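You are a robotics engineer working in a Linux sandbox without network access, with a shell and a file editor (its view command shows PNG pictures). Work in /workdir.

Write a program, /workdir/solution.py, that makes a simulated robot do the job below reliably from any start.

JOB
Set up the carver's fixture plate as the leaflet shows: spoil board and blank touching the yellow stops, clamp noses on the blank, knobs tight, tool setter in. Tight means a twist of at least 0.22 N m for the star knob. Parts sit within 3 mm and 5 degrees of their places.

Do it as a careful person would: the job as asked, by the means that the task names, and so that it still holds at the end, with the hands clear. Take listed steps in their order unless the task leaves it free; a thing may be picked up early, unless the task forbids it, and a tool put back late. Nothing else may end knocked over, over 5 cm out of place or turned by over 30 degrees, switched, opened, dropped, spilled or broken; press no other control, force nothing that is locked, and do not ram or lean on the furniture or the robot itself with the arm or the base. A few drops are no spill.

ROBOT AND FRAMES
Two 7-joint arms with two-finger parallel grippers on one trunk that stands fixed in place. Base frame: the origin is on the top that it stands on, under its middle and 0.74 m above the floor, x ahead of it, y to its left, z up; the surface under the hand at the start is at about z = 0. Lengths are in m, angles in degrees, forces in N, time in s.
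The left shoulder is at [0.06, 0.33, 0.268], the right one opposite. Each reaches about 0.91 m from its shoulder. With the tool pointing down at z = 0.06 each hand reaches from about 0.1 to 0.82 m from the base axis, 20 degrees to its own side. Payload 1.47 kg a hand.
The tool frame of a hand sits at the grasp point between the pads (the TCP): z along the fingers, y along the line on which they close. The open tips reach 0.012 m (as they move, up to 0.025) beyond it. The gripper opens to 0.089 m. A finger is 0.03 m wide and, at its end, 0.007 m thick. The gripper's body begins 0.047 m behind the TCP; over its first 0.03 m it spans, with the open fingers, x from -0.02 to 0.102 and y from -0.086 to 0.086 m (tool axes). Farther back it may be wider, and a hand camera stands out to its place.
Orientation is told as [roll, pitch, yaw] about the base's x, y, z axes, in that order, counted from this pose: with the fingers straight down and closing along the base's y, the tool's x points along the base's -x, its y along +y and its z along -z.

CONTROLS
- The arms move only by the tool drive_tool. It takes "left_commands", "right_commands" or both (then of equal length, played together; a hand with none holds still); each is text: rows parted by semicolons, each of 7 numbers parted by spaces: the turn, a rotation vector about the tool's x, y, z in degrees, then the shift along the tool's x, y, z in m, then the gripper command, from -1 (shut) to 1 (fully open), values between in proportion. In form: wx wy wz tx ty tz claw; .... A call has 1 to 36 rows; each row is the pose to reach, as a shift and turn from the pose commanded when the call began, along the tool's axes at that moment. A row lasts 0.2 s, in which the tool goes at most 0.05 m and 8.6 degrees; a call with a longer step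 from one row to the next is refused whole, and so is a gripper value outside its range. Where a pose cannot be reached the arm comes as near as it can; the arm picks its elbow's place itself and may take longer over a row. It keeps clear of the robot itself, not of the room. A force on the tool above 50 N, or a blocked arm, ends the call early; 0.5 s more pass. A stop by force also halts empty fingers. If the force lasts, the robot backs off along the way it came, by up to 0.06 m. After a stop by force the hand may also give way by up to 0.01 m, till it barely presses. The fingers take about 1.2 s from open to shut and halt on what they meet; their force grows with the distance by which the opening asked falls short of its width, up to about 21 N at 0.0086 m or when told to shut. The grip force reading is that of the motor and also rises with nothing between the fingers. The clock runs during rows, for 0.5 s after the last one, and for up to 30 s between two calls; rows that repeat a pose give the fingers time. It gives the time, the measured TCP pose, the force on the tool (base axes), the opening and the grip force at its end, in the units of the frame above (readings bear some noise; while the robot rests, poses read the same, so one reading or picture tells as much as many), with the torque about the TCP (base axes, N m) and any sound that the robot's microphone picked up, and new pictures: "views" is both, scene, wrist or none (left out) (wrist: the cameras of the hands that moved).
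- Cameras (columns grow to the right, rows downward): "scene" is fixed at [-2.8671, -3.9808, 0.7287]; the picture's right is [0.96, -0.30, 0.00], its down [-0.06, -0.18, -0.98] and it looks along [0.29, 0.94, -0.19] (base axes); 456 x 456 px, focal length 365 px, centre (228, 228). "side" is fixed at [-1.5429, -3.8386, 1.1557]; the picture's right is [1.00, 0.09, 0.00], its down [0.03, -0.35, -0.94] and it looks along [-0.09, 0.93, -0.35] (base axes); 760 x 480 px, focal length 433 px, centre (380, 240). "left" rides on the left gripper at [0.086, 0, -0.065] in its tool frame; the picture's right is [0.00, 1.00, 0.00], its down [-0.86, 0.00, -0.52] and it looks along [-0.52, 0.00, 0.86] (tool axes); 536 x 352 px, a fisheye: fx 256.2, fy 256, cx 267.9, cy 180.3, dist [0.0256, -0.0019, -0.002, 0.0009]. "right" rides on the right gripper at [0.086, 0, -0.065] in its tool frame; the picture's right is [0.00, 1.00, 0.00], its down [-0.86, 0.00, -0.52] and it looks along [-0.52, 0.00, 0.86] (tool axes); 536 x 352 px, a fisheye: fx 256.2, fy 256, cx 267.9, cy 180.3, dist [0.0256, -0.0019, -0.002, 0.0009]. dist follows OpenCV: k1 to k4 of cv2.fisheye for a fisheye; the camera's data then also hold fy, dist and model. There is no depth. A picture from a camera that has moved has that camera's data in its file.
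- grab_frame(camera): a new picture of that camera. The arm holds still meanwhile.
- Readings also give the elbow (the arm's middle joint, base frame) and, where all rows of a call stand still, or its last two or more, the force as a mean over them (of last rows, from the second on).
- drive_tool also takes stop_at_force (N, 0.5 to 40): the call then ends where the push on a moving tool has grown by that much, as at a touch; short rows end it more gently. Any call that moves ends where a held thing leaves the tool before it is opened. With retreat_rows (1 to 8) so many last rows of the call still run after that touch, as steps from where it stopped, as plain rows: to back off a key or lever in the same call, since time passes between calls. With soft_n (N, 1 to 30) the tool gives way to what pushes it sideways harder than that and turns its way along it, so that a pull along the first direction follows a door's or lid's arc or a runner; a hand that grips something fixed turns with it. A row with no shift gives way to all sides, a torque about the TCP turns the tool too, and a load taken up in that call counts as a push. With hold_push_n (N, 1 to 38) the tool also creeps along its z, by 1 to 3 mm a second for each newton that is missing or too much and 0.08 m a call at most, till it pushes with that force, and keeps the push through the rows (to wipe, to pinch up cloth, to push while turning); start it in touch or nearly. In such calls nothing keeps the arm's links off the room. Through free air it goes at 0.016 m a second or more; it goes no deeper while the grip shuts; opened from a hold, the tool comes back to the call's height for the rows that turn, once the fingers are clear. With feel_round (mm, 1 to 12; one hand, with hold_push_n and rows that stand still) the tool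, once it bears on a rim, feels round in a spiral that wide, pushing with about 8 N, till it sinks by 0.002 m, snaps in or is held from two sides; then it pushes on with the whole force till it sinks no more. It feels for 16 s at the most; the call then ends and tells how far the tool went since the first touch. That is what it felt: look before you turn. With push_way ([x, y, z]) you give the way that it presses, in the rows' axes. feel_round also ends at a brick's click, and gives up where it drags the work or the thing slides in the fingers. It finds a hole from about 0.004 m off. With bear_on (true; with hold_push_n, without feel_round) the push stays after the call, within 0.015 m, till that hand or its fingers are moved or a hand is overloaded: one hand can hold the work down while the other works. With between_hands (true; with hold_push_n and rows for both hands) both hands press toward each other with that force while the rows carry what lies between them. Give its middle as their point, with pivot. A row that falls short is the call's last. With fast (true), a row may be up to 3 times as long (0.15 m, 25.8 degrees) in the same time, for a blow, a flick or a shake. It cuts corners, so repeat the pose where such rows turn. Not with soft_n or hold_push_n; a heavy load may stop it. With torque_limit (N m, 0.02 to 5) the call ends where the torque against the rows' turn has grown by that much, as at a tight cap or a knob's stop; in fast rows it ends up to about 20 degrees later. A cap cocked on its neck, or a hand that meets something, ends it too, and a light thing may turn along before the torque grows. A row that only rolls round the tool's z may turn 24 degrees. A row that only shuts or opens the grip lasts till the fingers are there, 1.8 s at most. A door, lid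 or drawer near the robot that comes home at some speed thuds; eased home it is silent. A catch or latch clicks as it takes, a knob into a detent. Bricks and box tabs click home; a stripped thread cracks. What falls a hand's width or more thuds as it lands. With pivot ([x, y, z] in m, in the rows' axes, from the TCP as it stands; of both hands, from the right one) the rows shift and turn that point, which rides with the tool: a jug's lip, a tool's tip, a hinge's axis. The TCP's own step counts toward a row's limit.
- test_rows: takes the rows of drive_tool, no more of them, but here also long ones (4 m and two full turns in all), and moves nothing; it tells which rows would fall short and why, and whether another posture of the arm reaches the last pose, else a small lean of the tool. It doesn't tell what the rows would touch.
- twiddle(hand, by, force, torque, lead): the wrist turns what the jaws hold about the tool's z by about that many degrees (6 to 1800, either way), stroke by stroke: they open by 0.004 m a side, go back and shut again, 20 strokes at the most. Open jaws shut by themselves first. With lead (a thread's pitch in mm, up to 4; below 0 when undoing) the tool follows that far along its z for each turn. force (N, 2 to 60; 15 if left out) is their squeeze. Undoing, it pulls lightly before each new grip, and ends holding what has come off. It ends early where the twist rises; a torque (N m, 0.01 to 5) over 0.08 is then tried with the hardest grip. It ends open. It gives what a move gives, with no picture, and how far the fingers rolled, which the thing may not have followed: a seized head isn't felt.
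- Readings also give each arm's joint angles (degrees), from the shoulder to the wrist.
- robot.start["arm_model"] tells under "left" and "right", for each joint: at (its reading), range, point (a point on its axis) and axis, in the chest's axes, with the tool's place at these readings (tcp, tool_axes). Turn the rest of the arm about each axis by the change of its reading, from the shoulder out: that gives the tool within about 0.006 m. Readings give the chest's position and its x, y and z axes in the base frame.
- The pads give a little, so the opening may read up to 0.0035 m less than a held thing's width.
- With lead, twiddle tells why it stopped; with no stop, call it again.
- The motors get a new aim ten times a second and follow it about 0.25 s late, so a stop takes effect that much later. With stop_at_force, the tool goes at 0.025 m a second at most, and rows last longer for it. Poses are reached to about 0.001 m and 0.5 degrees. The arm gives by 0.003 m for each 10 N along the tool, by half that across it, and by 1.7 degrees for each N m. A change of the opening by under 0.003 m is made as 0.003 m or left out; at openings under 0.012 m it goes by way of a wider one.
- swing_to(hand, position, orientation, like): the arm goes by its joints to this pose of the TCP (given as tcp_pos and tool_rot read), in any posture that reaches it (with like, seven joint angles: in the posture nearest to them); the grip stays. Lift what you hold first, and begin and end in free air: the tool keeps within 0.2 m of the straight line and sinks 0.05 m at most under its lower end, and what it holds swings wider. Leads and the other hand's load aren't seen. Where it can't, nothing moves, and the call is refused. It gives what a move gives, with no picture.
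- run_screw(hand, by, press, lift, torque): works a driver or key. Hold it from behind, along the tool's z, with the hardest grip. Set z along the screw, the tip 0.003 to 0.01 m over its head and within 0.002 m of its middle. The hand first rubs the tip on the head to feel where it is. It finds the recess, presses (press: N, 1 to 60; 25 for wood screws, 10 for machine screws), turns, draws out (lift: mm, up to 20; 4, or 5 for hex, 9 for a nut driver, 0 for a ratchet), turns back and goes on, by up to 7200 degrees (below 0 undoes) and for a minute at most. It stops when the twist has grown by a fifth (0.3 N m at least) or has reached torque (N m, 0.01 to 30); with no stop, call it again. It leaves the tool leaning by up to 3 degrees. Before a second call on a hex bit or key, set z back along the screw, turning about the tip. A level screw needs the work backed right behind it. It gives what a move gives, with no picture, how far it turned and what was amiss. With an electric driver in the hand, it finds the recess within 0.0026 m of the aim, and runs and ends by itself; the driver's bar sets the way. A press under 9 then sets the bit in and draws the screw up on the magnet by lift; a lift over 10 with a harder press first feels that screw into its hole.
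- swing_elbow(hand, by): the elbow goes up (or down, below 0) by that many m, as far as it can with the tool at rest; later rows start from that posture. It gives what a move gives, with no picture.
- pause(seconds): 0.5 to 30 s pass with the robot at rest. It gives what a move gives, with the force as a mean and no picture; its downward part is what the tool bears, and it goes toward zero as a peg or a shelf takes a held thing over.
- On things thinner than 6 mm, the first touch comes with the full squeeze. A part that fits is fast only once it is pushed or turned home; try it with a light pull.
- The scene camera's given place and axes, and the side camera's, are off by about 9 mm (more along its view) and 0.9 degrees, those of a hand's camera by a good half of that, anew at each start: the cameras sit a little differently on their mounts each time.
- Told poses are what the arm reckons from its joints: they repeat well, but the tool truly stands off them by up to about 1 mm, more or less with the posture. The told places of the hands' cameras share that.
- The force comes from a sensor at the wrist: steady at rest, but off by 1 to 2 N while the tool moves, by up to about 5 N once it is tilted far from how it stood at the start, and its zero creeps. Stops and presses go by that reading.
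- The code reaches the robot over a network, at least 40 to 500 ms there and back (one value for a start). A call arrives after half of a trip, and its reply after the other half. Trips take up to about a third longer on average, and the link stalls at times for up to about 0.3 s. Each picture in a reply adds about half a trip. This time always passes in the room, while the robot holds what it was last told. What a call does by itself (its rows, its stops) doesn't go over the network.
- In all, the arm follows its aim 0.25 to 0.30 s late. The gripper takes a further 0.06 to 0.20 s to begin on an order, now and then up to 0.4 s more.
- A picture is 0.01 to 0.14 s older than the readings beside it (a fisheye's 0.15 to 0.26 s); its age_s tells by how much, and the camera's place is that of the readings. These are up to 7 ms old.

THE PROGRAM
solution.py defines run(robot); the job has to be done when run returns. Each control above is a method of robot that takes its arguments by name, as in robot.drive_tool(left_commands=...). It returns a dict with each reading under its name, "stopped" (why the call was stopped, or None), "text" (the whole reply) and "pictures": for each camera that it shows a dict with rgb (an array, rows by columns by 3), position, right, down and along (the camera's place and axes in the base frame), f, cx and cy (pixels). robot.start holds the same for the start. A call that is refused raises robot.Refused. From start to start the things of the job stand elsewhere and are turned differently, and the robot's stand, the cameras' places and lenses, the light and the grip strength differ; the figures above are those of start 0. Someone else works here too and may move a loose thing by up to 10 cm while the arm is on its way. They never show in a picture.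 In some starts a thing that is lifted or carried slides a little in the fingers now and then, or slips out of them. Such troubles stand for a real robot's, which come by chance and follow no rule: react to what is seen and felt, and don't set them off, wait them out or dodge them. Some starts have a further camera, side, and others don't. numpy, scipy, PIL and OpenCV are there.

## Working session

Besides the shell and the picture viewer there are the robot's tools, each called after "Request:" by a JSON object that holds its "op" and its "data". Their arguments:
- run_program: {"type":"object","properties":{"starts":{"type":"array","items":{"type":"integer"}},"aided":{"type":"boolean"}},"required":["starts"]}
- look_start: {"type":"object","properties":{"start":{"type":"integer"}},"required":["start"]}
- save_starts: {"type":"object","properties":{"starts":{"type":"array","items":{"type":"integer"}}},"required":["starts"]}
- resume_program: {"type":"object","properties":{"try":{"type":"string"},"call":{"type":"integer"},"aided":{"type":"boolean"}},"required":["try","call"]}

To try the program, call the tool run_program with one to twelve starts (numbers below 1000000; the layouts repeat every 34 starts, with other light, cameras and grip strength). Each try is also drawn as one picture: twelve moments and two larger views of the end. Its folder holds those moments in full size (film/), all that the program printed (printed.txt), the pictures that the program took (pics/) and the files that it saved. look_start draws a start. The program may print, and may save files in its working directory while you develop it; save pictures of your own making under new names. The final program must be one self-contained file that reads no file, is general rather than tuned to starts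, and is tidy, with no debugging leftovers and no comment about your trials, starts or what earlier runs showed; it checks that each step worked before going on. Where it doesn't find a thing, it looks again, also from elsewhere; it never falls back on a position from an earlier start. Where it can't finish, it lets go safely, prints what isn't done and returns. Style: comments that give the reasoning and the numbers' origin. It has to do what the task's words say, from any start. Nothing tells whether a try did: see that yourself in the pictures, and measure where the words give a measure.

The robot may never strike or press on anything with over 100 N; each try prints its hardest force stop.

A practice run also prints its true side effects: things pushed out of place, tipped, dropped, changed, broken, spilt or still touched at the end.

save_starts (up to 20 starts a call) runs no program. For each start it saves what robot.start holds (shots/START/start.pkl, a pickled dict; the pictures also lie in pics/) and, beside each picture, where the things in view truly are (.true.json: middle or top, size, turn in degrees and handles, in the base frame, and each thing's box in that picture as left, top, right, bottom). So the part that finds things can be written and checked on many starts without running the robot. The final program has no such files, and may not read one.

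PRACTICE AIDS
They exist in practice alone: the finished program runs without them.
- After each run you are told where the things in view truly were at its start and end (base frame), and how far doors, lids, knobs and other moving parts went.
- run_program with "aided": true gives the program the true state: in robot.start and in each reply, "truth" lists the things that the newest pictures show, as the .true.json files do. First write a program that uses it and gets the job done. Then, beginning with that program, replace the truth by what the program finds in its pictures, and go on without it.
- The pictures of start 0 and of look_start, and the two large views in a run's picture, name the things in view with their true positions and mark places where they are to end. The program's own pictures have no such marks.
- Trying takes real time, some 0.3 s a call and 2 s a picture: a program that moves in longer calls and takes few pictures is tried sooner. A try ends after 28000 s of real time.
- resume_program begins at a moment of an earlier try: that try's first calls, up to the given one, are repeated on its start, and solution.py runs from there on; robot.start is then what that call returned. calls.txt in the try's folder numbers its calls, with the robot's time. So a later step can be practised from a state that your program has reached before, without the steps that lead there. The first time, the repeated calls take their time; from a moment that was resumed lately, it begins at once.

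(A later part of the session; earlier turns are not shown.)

```bash
cd /workdir && cat src/a_parts.py && cat src/f_job.py
```

```text
"""Set up the carver's fixture plate in the leaflet's order.

Stops, spoil board, blank, heel posts, clamps, knobs and tool setter are found with the hand
cameras by fitting their outlines, carried by whichever arm has room, and seated by touch.
Lengths are in m and angles in degrees unless a name says otherwise; poses are 4 x 4 matrices.
"""
import collections
import copy
import functools
import itertools

import cv2
import numpy as np
from numpy.linalg import inv, norm
from scipy.ndimage import maximum_filter1d
from scipy.optimize import least_squares
from scipy.sparse.csgraph import dijkstra
from scipy.spatial import ConvexHull
from scipy.spatial.distance import cdist
from scipy.spatial.transform import Rotation

# ------------------------------------------------------------------------------------ geometry

X, Y, Z = np.eye(3)


class Trouble(Exception):
    """A step did not work out; the message says why."""


def pose(rotation=np.eye(3), position=(0, 0, 0)):
    T = np.eye(4)
    T[:3, :3], T[:3, 3] = rotation, position
    return T


def shift(position):
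    return pose(position=position)


def turn(axis, degrees):
    return pose(Rotation.from_rotvec(np.multiply(axis, degrees), degrees=True).as_matrix())


def apply(T, points):
    return np.asarray(points) @ T[:3, :3].T + T[:3, 3]


def unit(v):
    return v / (norm(v, axis=-1, keepdims=True) + 1e-12)


def angle(u, v):
    return np.degrees(np.arccos(np.clip(unit(u) @ unit(v), -1, 1)))


def rotation_between(A, B):
    """Rotation vector (radians, base axes) that takes pose A's axes to pose B's."""
    return Rotation.from_matrix(B[:3, :3] @ A[:3, :3].T).as_rotvec()


def blend(A, B, share):
    R = Rotation.from_rotvec(share * rotation_between(A, B)).as_matrix() @ A[:3, :3]
    return pose(R, A[:3, 3] + share * (B[:3, 3] - A[:3, 3]))


def ramp(value, low, high):
    return np.clip((value - low) / (high - low), 0, 1)


def disc(radius):
    return cv2.getStructuringElement(cv2.MORPH_ELLIPSE, (2 * radius + 1,) * 2)


def lathe(*profile):
    """Corners of a convex turned body, from (radius, height) pairs."""
    a = np.radians(np.arange(0, 360, 15))
    return np.vstack([np.c_[r * np.cos(a), r * np.sin(a), np.full(len(a), z)] for r, z in profile])


def box(low, high):
    return np.array(list(itertools.product(*zip(low, high))))


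def slab(length, width, height):
    return box((-length / 2, -width / 2, 0), (length / 2, width / 2, height))


def beyond(corners, points):
    """How far points lie outside a convex body as seen from above, below zero inside."""
    sides = ConvexHull(corners[:, :2]).equations
    return (points[..., :2] @ sides[:, :2].T + sides[:, 2]).max(-1)


def skin(pieces, spacing=0.004):
    """Points that cover the surfaces of convex pieces, for clearance checks."""
    points = []
    for piece in pieces:
        for a, b, c in piece[ConvexHull(piece).simplices]:
            n = int(max(norm(b - a), norm(c - a), norm(c - b)) / spacing) + 1
            i, j = np.triu_indices(n + 1)
            points.append(a + np.outer(i / n, b - a) + np.outer((j - i) / n, c - a))
    points = np.vstack(points)
    return points[np.unique(np.round(points / spacing * 1.3), axis=0, return_index=True)[1]]


# ------------------------------------------------------------------------------- the kit's parts
# All sizes are those of the kit, measured from close views with a calibrated hand camera.
# A part's frame has its origin in the middle of its underside and z up as it is fitted.

class Shape:
    """A kind of part.

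    pieces: convex bodies in its colour; marks: (corners, facing) of patches in another colour;
    rests: (turn, yaws, rarity) for each way it can lie on a level top;
    pinches: (closing axis, width, point to hold, how far the tips may pass below that point);
    spin: the turn about z after which it looks the same again.
    """

    def __init__(self, name, pieces, rests, pinches=(), spin=360, marks=(), count=1):
        self.name, self.pieces, self.rests, self.pinches = name, pieces, rests, pinches
        self.spin, self.marks, self.count, self.kind = spin, marks, count, self
        self.corners = np.vstack(list(pieces) + [corners for corners, _ in marks])
        self.height = self.corners[:, 2].max()
        self.middle = Z * self.height / 2
        self.radius = norm(self.corners - self.middle, axis=1).max()
        self.skin = skin(pieces)

    def looking(self, pieces):
        """The same kind of part with another outline."""
        other = copy.copy(self)
        other.pieces = pieces
        return other

    def lowest(self, T):
        return apply(T, self.corners)[:, 2].min()

    def resting(self, turned, xy, level):
        """The pose with the given turn, its middle over xy and its lowest point on level."""
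        return shift([*(np.asarray(xy[:2]) - apply(turned, self.middle)[:2]), level - self.lowest(turned)]) @ turned


UPRIGHT, UPSIDE_DOWN, ON_SIDE, ON_END = np.eye(4), turn(X, 180), turn(X, 90), turn(Y, -90)
ROUND = 15
ROUND_RESTS = [(UPRIGHT, [0], 0), (ON_END, range(0, 360, 20), 0.03), (UPSIDE_DOWN, [0], 0.1)]
FLAT_RESTS = [(UPRIGHT, range(0, 180, 10), 0)]
SPIGOT = 0.013


def pin_shape(name, radius, height):
    """The tips end 6 mm above the head's shoulder, and so above the plate; lying, it can also be held endwise."""
    pieces = [lathe((0.0033, 0), (0.0045, 0.002), (0.0045, SPIGOT)), lathe((radius, SPIGOT), (radius, height))]
    pinches = [(Y, 2 * radius, 0.029 * Z, 0.01), (Z, height, height / 2 * Z, 0.006)]
    return Shape(name, pieces, ROUND_RESTS, pinches, ROUND, count=3)


def board_shape(name, thickness):
    """Held 25 mm off the middle, the fingers come down between the studs and the stops."""
    pinches = [(Y, 0.056, np.array([x, 0, thickness / 2]), 0.003) for x in (0, -0.025, 0.025, -0.05, 0.05, -0.075, 0.075)]
    return Shape(name, [slab(0.18, 0.056, thickness)], FLAT_RESTS, pinches, 180)


STOP = pin_shape("yellow stop", 0.008, 0.036)
POST = pin_shape("red heel post", 0.011, 0.041)
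SPOIL = board_shape("spoil board", 0.010)
BLANK = board_shape("blank", 0.018)
BLOCK = Shape("post block", [slab(0.17, 0.096, 0.02)], FLAT_RESTS)

# The clamp's x points to its bevelled nose; the hole lies off the middle, toward the nose.
CLAMP_HOLE = np.array([0.009, 0, 0])
CLAMP = Shape(
    "strap clamp",
    [np.array([(x, y, z) for y in (-0.012, 0.012)
               for x, z in ((0.041, 0), (0.041, 0.003), (0.028, 0.01), (-0.041, 0.01), (-0.041, 0))])],
    [(UPRIGHT, range(0, 360, 12), 0), (ON_END, range(0, 360, 30), 0.1), (UPSIDE_DOWN, range(0, 360, 12), 0.12),
     (ON_SIDE, range(0, 360, 12), 0.2), (inv(ON_SIDE), range(0, 360, 12), 0.2)],
    [(axis, width, np.array([x, 0, 0.005]), 0.003) for x in (0.009, -0.008, 0.021, -0.028) for axis, width in ((Y, 0.024), (Z, 0.01))],
    marks=[(lathe((0.0045, 0.01)) + CLAMP_HOLE, Z), (lathe((0.0045, 0)) + CLAMP_HOLE, -Z)], count=3)

# Six lobes round a core, on a brass hub. The first lobe lies on x, so pads along y meet two each.
KNOB = Shape(
    "star knob",
    [lathe((0.0145, 0.011), (0.0145, 0.023))]
    + [apply(turn(Z, a), lathe((0.005, 0.011), (0.005, 0.023))[::2] + 0.0125 * X) for a in range(0, 360, 60)],
    [(UPRIGHT, range(0, 60, 15), 0), (ON_SIDE, range(0, 360, 30), 0.1), (UPSIDE_DOWN, range(0, 60, 15), 0.12)],
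    [(Y, 0.032, 0.017 * Z, 0.008)], 60, [(lathe((0.008, 0), (0.008, 0.011)), -Z)], count=3)

SETTER = Shape("tool setter", [lathe((0.016, 0), (0.016, 0.027))],
               [(UPRIGHT, [0], 0), (ON_END, range(0, 360, 20), 0.1), (UPSIDE_DOWN, [0], 0.2)],
               [(Y, 0.032, 0.02 * Z, 0.007)], ROUND, [(lathe((0.0095, 0.027), (0.0095, 0.031)), Z)])

PINS, BOARDS, WOODS = (STOP, POST), (SPOIL, BLANK), (SPOIL, BLANK, BLOCK)
COLOURS = [(STOP,), (POST,), WOODS, (CLAMP,), (KNOB,), (SETTER,)]
SHAPES = sum(COLOURS, ())

# The plate's frame has its origin on the top face, under the blank's middle, with x toward the
# leaflet and y toward the end stop, as the leaflet's view from above has it.
PLATE_TOP = 0.018
PLATE_BODY = box((-0.11, -0.145, -PLATE_TOP), (0.11, 0.145, 0))
STOP_HOLES = [(0, 0.0982), (0.0362, 0.05), (0.0362, -0.05)]
POST_HOLES = [(0.088, 0), (-0.088, 0.048), (-0.088, -0.048)]
POCKET, POCKET_DEPTH = (0.07, -0.108), 0.008
STACK = SPOIL.height + BLANK.height
STUDS = [(0.05, 0), (-0.05, 0.048), (-0.05, -0.048)]
STUD_HEIGHT = 0.045
STUD_BODIES = [lathe((0.004, 0), (0.004, STUD_HEIGHT)) + (*xy, 0) for xy in STUDS]
PLAIN_HOLES = [(0.088, 0.1), (0.088, 0.05), (0.088, -0.05), (-0.04, 0.125), (-0.04, -0.125),
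               (-0.088, 0.1), (-0.088, 0), (-0.088, -0.1)]
# Circles to sight on: (middle, outer radius, the part whose colour it has).
DARK = "dark hole"
RINGS = ([(xy, 0.012, STOP) for xy in STOP_HOLES] + [(xy, 0.012, POST) for xy in POST_HOLES]
         + [(POCKET, 0.0233, SETTER)])
CIRCLES = RINGS + [(xy, 0.0049, DARK) for xy in PLAIN_HOLES]

# The leaflet leans back on a stand, at 60 degrees; its frame has its origin in the middle of its foot.
LEAFLET_BODY = np.array([(x, y, z) for y in (-0.21, 0.21) for x, z in ((0, 0), (0.15, 0.265), (0.193, 0))])
LEAFLET_FACES = np.vstack([np.unique(ConvexHull(LEAFLET_BODY).equations.round(6), axis=0), (0, 0, 1, -0.265)])

# The robot's fixed parts as balls (x, y, z, radius): the mast's foot and bracket, its pole, which
# leans back by 1 in 4, and its head; then the column under a shoulder, from the shoulder's foot.
MAST = np.array([(0, 0, 0.02, 0.055), (0, 0, 0.07, 0.045), (0.04, 0, 0.1, 0.037), (-0.05, 0, 0.1, 0.04)]
                + [(0.03 - z / 4, 0, z, 0.025) for z in np.arange(0.13, 0.77, 0.03)] + [(-0.16, 0, 0.82, 0.07)])
COLUMN = np.array([(0, 0, 0.01, 0.068)] + [(0, 0, z, 0.057) for z in np.arange(0.05, 0.24, 0.045)])
COLUMN_BODIES = [lathe((0.066, 0), (0.066, 0.014)), lathe((0.052, 0), (0.052, 0.3))]

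# ------------------------------------------------------------------------------------- the hand

FULL_OPENING = 0.089
PAD_HALF_WIDTH = 0.016
NO_LOAD = np.zeros((0, 3))
# The tool's axes at zero roll, pitch and yaw, and the camera's nominal mount, both as specified.
TOOL_DOWN = pose(np.diag([-1.0, 1, -1]))
CAMERA_MOUNT = pose(np.array([Y, unit(np.array([-0.856, 0, -0.517])), unit(np.array([-0.517, 0, 0.856]))]).T,
                    (0.086, 0, -0.065))


def tip_reach(opening):
    """How far the tips stand beyond the TCP: they swing on links of 55 mm (from touching a top)."""
    return np.sqrt(0.055 ** 2 - ((opening - 0.017) / 2) ** 2) - 0.0296


def hand_boxes(opening):
    """The gripper as (low, high) boxes in its tool frame, sized from the other hand's pictures."""
    w, tip = opening / 2, tip_reach(opening)
    finger = [((-PAD_HALF_WIDTH, w, tip - 0.04), (PAD_HALF_WIDTH, w + 0.007, tip)),
              ((-0.009, w, tip - 0.042), (0.009, w + 0.0135, tip - 0.007)),
              ((-0.015, w - 0.004, tip - 0.058), (0.015, w + 0.025, tip - 0.04)),
              ((-0.015, 0.02, tip - 0.1), (0.015, min(w + 0.05, 0.087), tip - 0.058))]
    mirrored = [((a[0], -b[1], a[2]), (b[0], -a[1], b[2])) for a, b in finger]
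    body = [((-0.024, -0.054, -0.08), (0.034, 0.054, -0.047)),
            ((-0.036, -0.054, -0.17), (0.038, 0.054, -0.08)),
            ((-0.057, -0.02, -0.125), (-0.03, 0.02, -0.078)),
            ((0.035, -0.01, -0.127), (0.08, 0.01, -0.088)),
            ((0.074, -0.016, -0.1), (0.11, 0.016, -0.062)),
            ((-0.046, -0.046, -0.29), (0.046, 0.046, -0.17))]
    return np.array(finger + mirrored + body)


def hand_corners(opening):
    return np.vstack([box(low, high) for low, high in hand_boxes(opening)])


@functools.cache
def hand_skin(*openings):
    """Points all over the hand, with its fingers at each of the openings."""
    fingers = [box(*size) for opening in openings for size in hand_boxes(opening)[:8]]
    return np.vstack([skin(fingers, 0.004), skin([box(*size) for size in hand_boxes(0)[8:]], 0.009),
                      *(hand_corners(opening) for opening in openings)])


@functools.cache
def hand_shell(opening):
    """A coarser skin, for keeping the hand off the walls and the leaflet."""
    return np.vstack([skin([box(*size) for size in hand_boxes(opening)[:-1]], 0.025), hand_corners(opening)[:-8]])


def tool_pose(position, yaw, pitch=0):
    return shift(position) @ turn(Z, yaw) @ turn(Y, pitch) @ TOOL_DOWN


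# ------------------------------------------------------------------------------- handling a part

# A push that counts as a touch: the force reading is off by up to 2 N while the tool moves.
TOUCH = 4.5
# At rest the reading is steady, and this push will do: both boards slide under 1.5 N.
SNUG = 2.8
# A push that counts as running into something on a way that should be free.
BUMP = 8
# Near a touch each row goes 1 mm: a stop acts 0.25 s late and the arm gives 0.3 mm for each N.
CREEP = 0.001
# How far a part may be off the planned grip, along and about the tool's axes: just gripped, it
# still stands at the height at which it was seen; once lifted it can slide any way along the pads.
GRIPPED = np.array([0.003, 0.0003, 0.0002, 0.005, 0.01, 0.005])
FIRM = np.array([0.0002, 0.0003, 0.0002, 0.005, 0.005, 0.005])
SLIDING = np.array([0.001, 0.0003, 0.004, 0.005, 0.1, 0.005])


class Handler:
    """Picks parts up, carries them and sets them down, with whichever arm the plan names."""

    def __init__(self, bench):
        self.bench = bench
        self.part = self.grasp = None

    @property
    def arm(self):
        return self.bench.arm

    @property
    def holding(self):
        return self.part is not None and self.part.held is not None

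    def descend(self, tool, above):
        """Come down to a little above a tool pose, ready to stop at anything in the way."""
        arm, target = self.arm, shift(above * Z) @ tool
        over = shift(max(arm.T[2, 3] - target[2, 3], 0) * Z) @ target
        if not arm.can_drive([over, tool, over]):
            raise Trouble("the arm cannot come straight down there")
        if arm.drive(line(arm.T, over, 0.01) + line(over, target, 0.005), stop_at_force=BUMP):
            raise Trouble("the hand met something on its way down")
        if norm((arm.T - target)[:3, 3]) > 0.003:
            raise Trouble("the arm fell short on its way down")

    def lower(self, tool, above, below):
        """Creep down through a tool pose until something is felt; tells how far above it that was."""
        self.arm.move(shift(-below * Z) @ tool, CREEP, shift(above * Z) @ tool, stop_at_force=TOUCH)
        return self.arm.T[2, 3] - tool[2, 3]

    def hold(self, held):
        self.part.held, self.part.T, self.part.handled = held, self.arm.T @ held, True
        self.grasp = self.grasp._replace(held=held)
        self.arm.load = apply(held, self.part.shape.corners)

    def in_hand(self, view, held, leeway, searches=(6, 4, 3, 3)):
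        """The held part's pose in the tool frame as a view has it, and the misfit.

        Any change of colour counts as an edge: the hand's shadow and the glare alter the part's own.
        """
< truncated lines 339-409 >
...so a board, which could fall on its face.
        """
        arm, part, bench = self.arm, self.part, self.bench
        self.leave()
        choices = [([turn(inv(part.held)[:3, 1], a) for a in {lean, -lean}], 0) for lean in (0, 5, 15, 30)]
        if part.shape not in BOARDS:
            lowest = max(tip_reach(self.grasp.width) + 0.002 - arm.load[:, 2].max(), 0)
            choices[2:] = (lying(part.shape), 0), ([TOOL_DOWN @ part.held], lowest)
        for turns, level in choices:
            goals = lay_bys(bench, part, turns, level)
            if plan_delivery(arm, part.shape, self.grasp, goals, bench.relief(without=part)):
                break
        tool = self.carry(goals)[0] @ inv(part.held)
        self.descend(tool, 0.006)
        height = self.lower(tool, 0.006, 0.006)
        dev("lay by", height * 1000, part.middle)
        self.let_go(0.006)
        self.leave()
        bench.digest(bench.look(), part)

    def drag(self, part, way, move):
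        """Press on a part's top with the shut fingertips and slide it along."""
        arm = way.arm
        self.bench.send(arm, way.posture, 0)
        self.descend(way.tool, 0.004)
        if self.lower(way.tool, 0.004, 0.004) > -0.0035:
            start = arm.T
            arm.drive(line(start, shift(move) @ start, 0.004), hold_push_n=TOUCH)
            part.T, part.views = shift(move) @ part.T, []
        self.leave()

    def recover(self):
        """After a mishap: put down what is still held, get clear, and look at what lies below."""
        arm, part = self.arm, self.part
        if self.holding and arm.opening > self.grasp.width - 0.006:
            return self.lay_by()
        if self.holding:
            self.bench.parts.remove(part)
            part.held, arm.load = None, NO_LOAD
        if arm.opening > arm.aim + 0.003:
            arm.set_opening(arm.opening + 0.008)
        self.leave()
        arm.set_opening(max(arm.aim, 0.04))
        self.bench.digest(self.bench.look(), part)


# --------------------------------------------------------------------------------------- the job

Step = collections.namedtuple("Step", "shape place")
# The leaflet's steps in their order, each part with its pose in the plate's frame.
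STEPS = ([Step(STOP, shift([*xy, -SPIGOT])) for xy in STOP_HOLES]
         + [Step(SPOIL, turn(Z, 90)), Step(BLANK, shift(SPOIL.height * Z) @ turn(Z, 90))]
         + [Step(POST, shift([*xy, -SPIGOT])) for xy in POST_HOLES]
         + [Step(CLAMP, shift([*xy, STACK]) @ turn(Z, 180 * (xy[0] > 0)) @ shift(-CLAMP_HOLE)) for xy in STUDS]
         + [Step(KNOB, shift([*xy, STACK + CLAMP.height])) for xy in STUDS]
         + [Step(SETTER, shift([*POCKET, -POCKET_DEPTH]))])
# How far above its place a part first meets the rim of its hole or the tip of its stud.
ENTRY = {STOP: SPIGOT, POST: SPIGOT, SETTER: POCKET_DEPTH, CLAMP: STUD_HEIGHT - STACK,
         KNOB: STUD_HEIGHT - STACK - CLAMP.height}
# Offsets to try where a part does not go in: rings no further apart than the fits are loose.
SEARCH = [r * turn(Z, a)[:3, 0] for r, spacing in ((0, 360), (0.0012, 60), (0.0024, 36)) for a in range(0, 360, spacing)]
# The studs' pitch in mm, and a twist with a good margin over the 0.22 N m that counts as tight.
PITCH, TIGHT = 1.25, 0.3


class Job(Handler):
    def __init__(self, robot):
        super().__init__(Bench(robot))
        self.fitted = [None] * len(STEPS)

    def open_steps(self):
        return [n for n, part in enumerate(self.fitted) if part is None or part.place is None]

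    def work(self):
        """Do the first open step until none is left; a step opens again if its part is disturbed."""
        self.bench.get_bearings()
        self.bench.survey()
        tries, upset = collections.Counter(), False
        while self.open_steps():
            n = self.open_steps()[0]
            tries[n] += 1
            if tries[n] > 14:
                raise Trouble(f"the {STEPS[n].shape.name} could not be put in its place")
            try:
                if upset:
                    self.recover()
                    upset = False
                self.attempt(n, tries[n] % 3 == 0)
                for arm in self.bench.arms if n not in self.open_steps() else ():
                    arm.shunned.clear()
            except Trouble as trouble:
                print(f"{STEPS[n].shape.name}: {trouble}.")
                # Whatever the cause, another posture is worth trying next.
                self.arm.shunned.append(self.arm.tried)
                upset = True

    def attempt(self, n, afresh):
        """A board that lies nearly in its place is only pushed home, unless that has failed twice."""
        step = STEPS[n]
        for part in self.bench.loose(step.shape) if step.shape in BOARDS and not afresh else ():
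            off = cdist(apply(part.T, step.shape.corners), apply(self.bench.plate @ step.place, step.shape.corners))
            if off.min(1).max() < 0.012:
                self.part = part
                return self.finish(n)
        return self.seat(n) if self.fetch(step) else self.lay_by()

    def goals(self, step):
        spin = ROUND if step.shape is KNOB else step.shape.spin
        # A board is set down 2.5 mm short of the stops and then pushed up to them.
        place = shift(-0.0025 * (X + Y) * (step.shape in BOARDS)) @ step.place
        return [self.bench.plate @ place @ turn(Z, a) for a in range(0, 360, spin)]

    def choose(self, step):
        """The next move as (part, way, grasp, whether it ends in the step's place).

        A part that cannot go there in one move is first stood on a bare spot; one that cannot
        be picked at all has its neighbours cleared away.
        """
        bench = self.bench
        footprint = apply(bench.plate @ step.place, step.shape.corners)
        parts = sorted(bench.loose(step.shape), key=lambda part: (not bench.on_plate(part.middle), part is not self.part,
                                                                  part.lean > 30, part.misfit > 0.4))
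        if not parts:
            raise Trouble("none is to be seen")
        intruders = [part for part in bench.movable() if beyond(footprint, apply(part.T, part.shape.skin)).min() < 0.004]
        gaps = {part: beyond(np.vstack(part.bodies), apply(parts[0].T, step.shape.skin)).min()
                for part in bench.movable() if part not in parts}
        neighbours = sorted((part for part in gaps if gaps[part] < 0.06), key=gaps.get)
        for twist, in_the_way in ((PLAIN_TWIST, []), (np.inf, neighbours)):
            for part in parts:
                if not bench.lying_on(part) and not set(intruders) - {part}:
                    plan = plan_move(bench, part, self.goals(step), twist, step.shape is KNOB, step.shape in BOARDS)
                    if plan:
                        return part, *plan, True
            for part in [*intruders, *bench.lying_on(parts[0]), *parts, *in_the_way]:
                for turns in ([UPRIGHT], lying(part.shape))[:1 + (part.lean > 45)]:
                    plan = not bench.lying_on(part) and plan_move(bench, part, lay_bys(bench, part, turns), twist, anyhow=True)
                    if plan:
                        return part, *plan, False
        self.part = parts[0]
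        plan = self.part.certain and plan_drag(bench, self.part)
        if plan:
            dev("drag", self.part.middle, plan[1])
            self.drag(self.part, *plan)
        bench.inspect(self.part)
        raise Trouble("it had to be dragged into the open" if plan else "no hand can get at it")

    def fetch(self, step):
        """Pick up the part that has to move next; tells whether it can go straight to its place."""
        bench = self.bench
        if not bench.loose(step.shape):
            bench.survey([step.shape], [] if self.part is None else [self.part.middle])
        looked_at, inspected = None, []
        for _ in range(8):
            self.part, way, grasp, direct = self.choose(step)
            # Someone may move things while the arm is on its way, so the last look is from close by.
            ready = looked_at is self.part and way.arm is self.arm and norm((way.tool - self.arm.T)[:2, 3]) < 0.03
            bench.send(way.arm, way.posture, way.opening)
            if ready:
                self.pick(self.part, way, grasp)
                return direct
            bench.digest(bench.look(), self.part)
            if self.part in bench.parts and not self.part.certain and self.part not in inspected:
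                bench.inspect(self.part)
                inspected.append(self.part)
            if self.part not in bench.parts:
                raise Trouble("it is no longer where it was")
            looked_at = self.part
        raise Trouble("it does not stay in one place")

    def seat(self, n):
        bench, part, step = self.bench, self.part, STEPS[n]
        goal, view = self.carry(self.goals(step), part.shape is KNOB)
        plate = plate_seen_from(view, bench.plate, goal[:3, 3])
        dev("plate", (plate - bench.plate)[:3, 3] * 1000)
        tool = plate @ inv(bench.plate) @ goal @ inv(part.held)
        if part.shape in BOARDS:
            self.lay_board(tool)
        elif part.shape is KNOB:
            self.screw_down(tool)
        else:
            self.insert(tool, ENTRY[part.shape])
        self.leave()
        self.finish(n)

    def finish(self, n):
        """Push a board home, lengthwise and then across with the fingers apart to square it; check the step."""
        part, place = self.part, STEPS[n].place
        if part.shape in BOARDS:
            self.push_boards(Y, 0)
            self.push_boards(X, 0.03)
        self.fitted[n], part.place, part.T = part, place, self.bench.plate @ place
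        self.check(part)

    def insert(self, tool, entry):
        """Feel a pin or the setter into its hole, or a clamp over its stud."""
        self.descend(tool, entry + 0.004)
        for offset in SEARCH:
            aim = shift(offset) @ tool
            height = self.lower(aim, entry + 0.002, 0.003)
            dev("insert", offset * 1000, (self.arm.T - tool)[:3, 3] * 1000, self.arm.force)
            if height < entry / 2:
                return self.let_go()
            self.arm.move(shift((entry + 0.003) * Z) @ aim)
        raise Trouble("it does not go in")

    def lay_board(self, tool):
        self.descend(tool, 0.005)
        height = self.lower(tool, 0.005, 0.004)
        dev("board", (self.arm.T - tool)[:3, 3] * 1000)
        if height > 0.003:
            raise Trouble("it does not come down flat")
        self.let_go()

    def push_boards(self, direction, opening):
        """Push the boards up to the stops with the fingers' edges.

        The edges span both boards, so these end flush. That matters: the stops sit loose in their
        holes, and a blank that stands 1 mm proud of the spoil board leans them over by 6 degrees.
        """
        bench = self.bench
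        home = apply(STEPS[3].place, SPOIL.corners) @ direction
        now = [apply(inv(bench.plate) @ part.T, part.shape.corners) @ direction for part in bench.parts
               if part.shape in BOARDS and bench.on_plate(part.middle)]
        gap = home.min() - np.min([home, *now]) + 0.006
        spot = (home.min() - gap - PAD_HALF_WIDTH) * direction + (0.005 + tip_reach(opening)) * Z
        tools = [bench.plate @ tool_pose(spot, angle(X, direction) + flip) for flip in (0, 180)]
        options = itertools.chain(*ways(bench.arms, tools, [opening] * 2, bench.relief(), [0]))
        way = min(options, key=lambda way: way.cost + (way.arm is not self.arm), default=None)
        if way is None:
            raise Trouble("there is no room to push it up to the stops")
        arm, along = way.arm, bench.plate[:3, :3] @ direction
        bench.send(arm, way.posture, way.opening)
        self.descend(way.tool, 0)
        idle = arm.feel(way.tool)
        met = arm.move(shift(gap * along) @ way.tool, 3 * CREEP, way.tool, stop_at_force=TOUCH)
        # A stop by force comes late, at some 10 N, so the rest is felt in small steps.
        for further in np.arange(0.4, 6, 0.4) * CREEP:
            met = met or (idle - arm.feel(shift((gap + further) * along) @ way.tool)) @ along > SNUG
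        short = gap - (arm.T - way.tool)[:3, 3] @ along
        dev("push", direction, short * 1000, gap * 1000, met)
        arm.move(shift(-0.006 * along) @ arm.T)
        self.leave()
        if not met or short > 0.001:
            raise Trouble("it does not meet the stops")

    def screw_down(self, tool):
        arm, entry = self.arm, ENTRY[KNOB]
        self.descend(tool, entry + 0.004)
        height = self.lower(tool, entry + 0.004, 0.003 - entry)
        dev("knob on stud", (arm.T - tool)[:3, 3] * 1000, arm.force)
        if abs(height - entry) > 0.0025:
            raise Trouble("it does not meet the stud's tip")
        rolled = 0
        while rolled < 1.5 * 360e3 * entry / PITCH:
            stopped = arm.call("twiddle", hand=arm.side, by=900, lead=PITCH, torque=TIGHT)
            rolled += arm.reply["fingers rolled"]
            dev("twiddle", (arm.T - tool)[:3, 3] * 1000, rolled, stopped, np.degrees(arm.q).round().astype(int).tolist())
            if stopped:
                break
        self.let_go()
        if "torque asked" not in (stopped or ""):
            raise Trouble("it does not get tight")

    def check(self, newest):
        """Look over the fitted parts; one that two views show astray counts as loose again."""
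        bench = self.bench
        if self.arm.aim < 0.04:
            self.arm.set_opening(0.04)
        views = [bench.look()]
        for part in [part for part in self.fitted if part is not None and part.place is not None]:
            verdict, T = bench.astray(part, views[-1])
            verdicts = [verdict]
            while len(verdicts) < 4 and False not in verdicts and verdicts.count(True) < 2 and (part is newest or True in verdicts):
                views.append(bench.look_at(part.middle, 0.2, unlike=views[-2:]))
                verdict, T = bench.astray(part, views[-1])
                verdicts.append(verdict)
            if verdicts.count(True) >= 2:
                print(f"The {part.shape.name} is not in its place.")
                part.place, part.T = None, T
        bench.digest(views[-1])

    def stand_down(self):
        """Put down what is still held, take both hands clear, and tell what is left undone."""
        for action in [self.recover] * 2 * bool(self.open_steps()) + [arm.retire for arm in self.bench.arms]:
            try:
                action()
            except Trouble as trouble:
                print(f"While standing down: {trouble}.")
        undone = [STEPS[n].shape.name for n in self.open_steps()]
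        print("Not done: " + ", ".join(undone) + "." if undone else "The fixture is set up.")


def run(robot):
    job = Job(robot)
    try:
        job.work()
    except Trouble as trouble:
        print(f"Giving up: {trouble}.")
    job.stand_down()
```

```bash
cd /workdir && sed -n 55,135p src/f_job.py
```

```text
        """The held part's pose in the tool frame as a view has it, and the misfit.

        Any change of colour counts as an edge: the hand's shadow and the glare alter the part's own.
        """
        T, misfit = fit(self.part.shape, view.tool @ held, [view], leeway, view.tool[:3, :3], searches, ANY)
        return inv(view.tool) @ T, misfit

    def pick(self, part, way, grasp):
        arm, self.part, self.grasp = self.arm, part, grasp
        self.descend(way.tool, 0.008)
        arm.move(way.tool, 2 * CREEP, shift(0.008 * Z) @ way.tool, stop_at_force=BUMP)
        if arm.T[2, 3] > way.tool[2, 3] + 0.0025:
            raise Trouble("the fingers met something beside it")
        # The pads centre the part between them; along them it stays where it was.
        expected = shift((inv(arm.T) @ way.tool)[:3, 3] * (1, 0, 1)) @ grasp.held
        arm.set_opening(0)
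        # The pads give by up to 3.5 mm, and a knob is 3 mm wider over two opposite lobes.
        if not -0.0045 < arm.opening - grasp.width < 0.0035:
            raise Trouble("the fingers did not close on it")
        view = self.bench.showing(part, arm.T @ expected, arm.picture())
        # A pose well off the expected one has to suit the edges clearly better.
        fits = [self.in_hand(view, shift(x * X) @ expected, GRIPPED) for x in (0, -0.012, -0.006, 0.006, 0.012)]
        held, misfit = min(fits, key=lambda result: result[1] + CLEARLY * (norm((result[0] - expected)[:3, 3]) > 0.004))
        seen, coloured = view.agreement(part.shape, arm.T @ held)
        dev("grip", part.shape.name, arm.side, "tilt", round(angle(way.tool[:3, 2], -Z)), "open", arm.opening, "at", part.middle, "fit", (held - expected)[:3, 3] * 1000, misfit, seen, coloured, "q", np.degrees(arm.q).round().astype(int).tolist())
        if seen < 0.2:
            held = expected
        elif coloured < 0.3 or norm((held - expected)[:3, 3]) > 0.005:
            raise Trouble("it does not sit in the fingers as planned")
        # The sighting before the grip and the one in it are about equally good.
        self.hold(blend(expected, held, 0.5 * (misfit < 0.5)))
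        if arm.move(shift(0.015 * Z) @ arm.T, 0.005) or arm.rise():
            raise Trouble("it did not come up with the hand")

    def has_slid(self):
        """Take up a new pose in the fingers if it suits the newest picture clearly better."""
        if self.arm.opening < self.grasp.width - 0.006:
            raise Trouble("it has slipped out of the fingers")
        view = self.arm.view()
        as_before = self.in_hand(view, self.part.held, FIRM, (3, 3))[1]
        starts = [shift([x, 0, z]) @ self.part.held for x, z in ((0, 0), (0, 0.003), (0, 0.006), (0, 0.01), (0.003, 0))]
        held, misfit = min((self.in_hand(view, start, SLIDING) for start in starts), key=lambda result: result[1])
        dev("in hand", (held - self.part.held)[:3, 3] * 1000, np.degrees(rotation_between(self.part.held, held))[1], as_before, misfit, "SLID" * int(misfit < as_before - 0.12))
        if misfit > as_before - CLEARLY:
            return False
        self.hold(held)
        return True

    def carry(self, goals, square=False):
        """Bring the held part over the handiest goal; returns that goal and the view from there."""
        for _ in range(3):
            way = plan_delivery(self.arm, self.part.shape, self.grasp, goals, self.bench.relief(without=self.part), square)
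            if way is None:
                raise Trouble("there is no room to set it down as it is held")
            goal = way.tool @ self.part.held
            self.bench.send(self.arm, way.posture)
            view = self.bench.look()
            if not self.has_slid():
                return goal, view
        raise Trouble("it keeps sliding in the fingers")

    def let_go(self, slack=0.004):
        part = self.part
        part.T = self.arm.T @ part.held
        self.arm.set_opening(self.grasp.width + 2 * slack)
        part.held, self.arm.load, part.views = None, NO_LOAD, []

    def leave(self):
        if self.arm.rise():
            raise Trouble("the hand caught on something as it rose")

    def lay_by(self):
        """Set the held part down on a bare spot, as nearly upright as the grip allows.

        Failing that, it is laid down or left as it hangs; not so a board, which could fall on its face.
        """
        arm, part, bench = self.arm, self.part, self.bench
        self.leave()
        choices = [([turn(inv(part.held)[:3, 1], a) for a in {lean, -lean}], 0) for lean in (0, 5, 15, 30)]
        if part.shape not in BOARDS:
            lowest = max(tip_reach(self.grasp.width) + 0.002 - arm.load[:, 2].max(), 0)
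```

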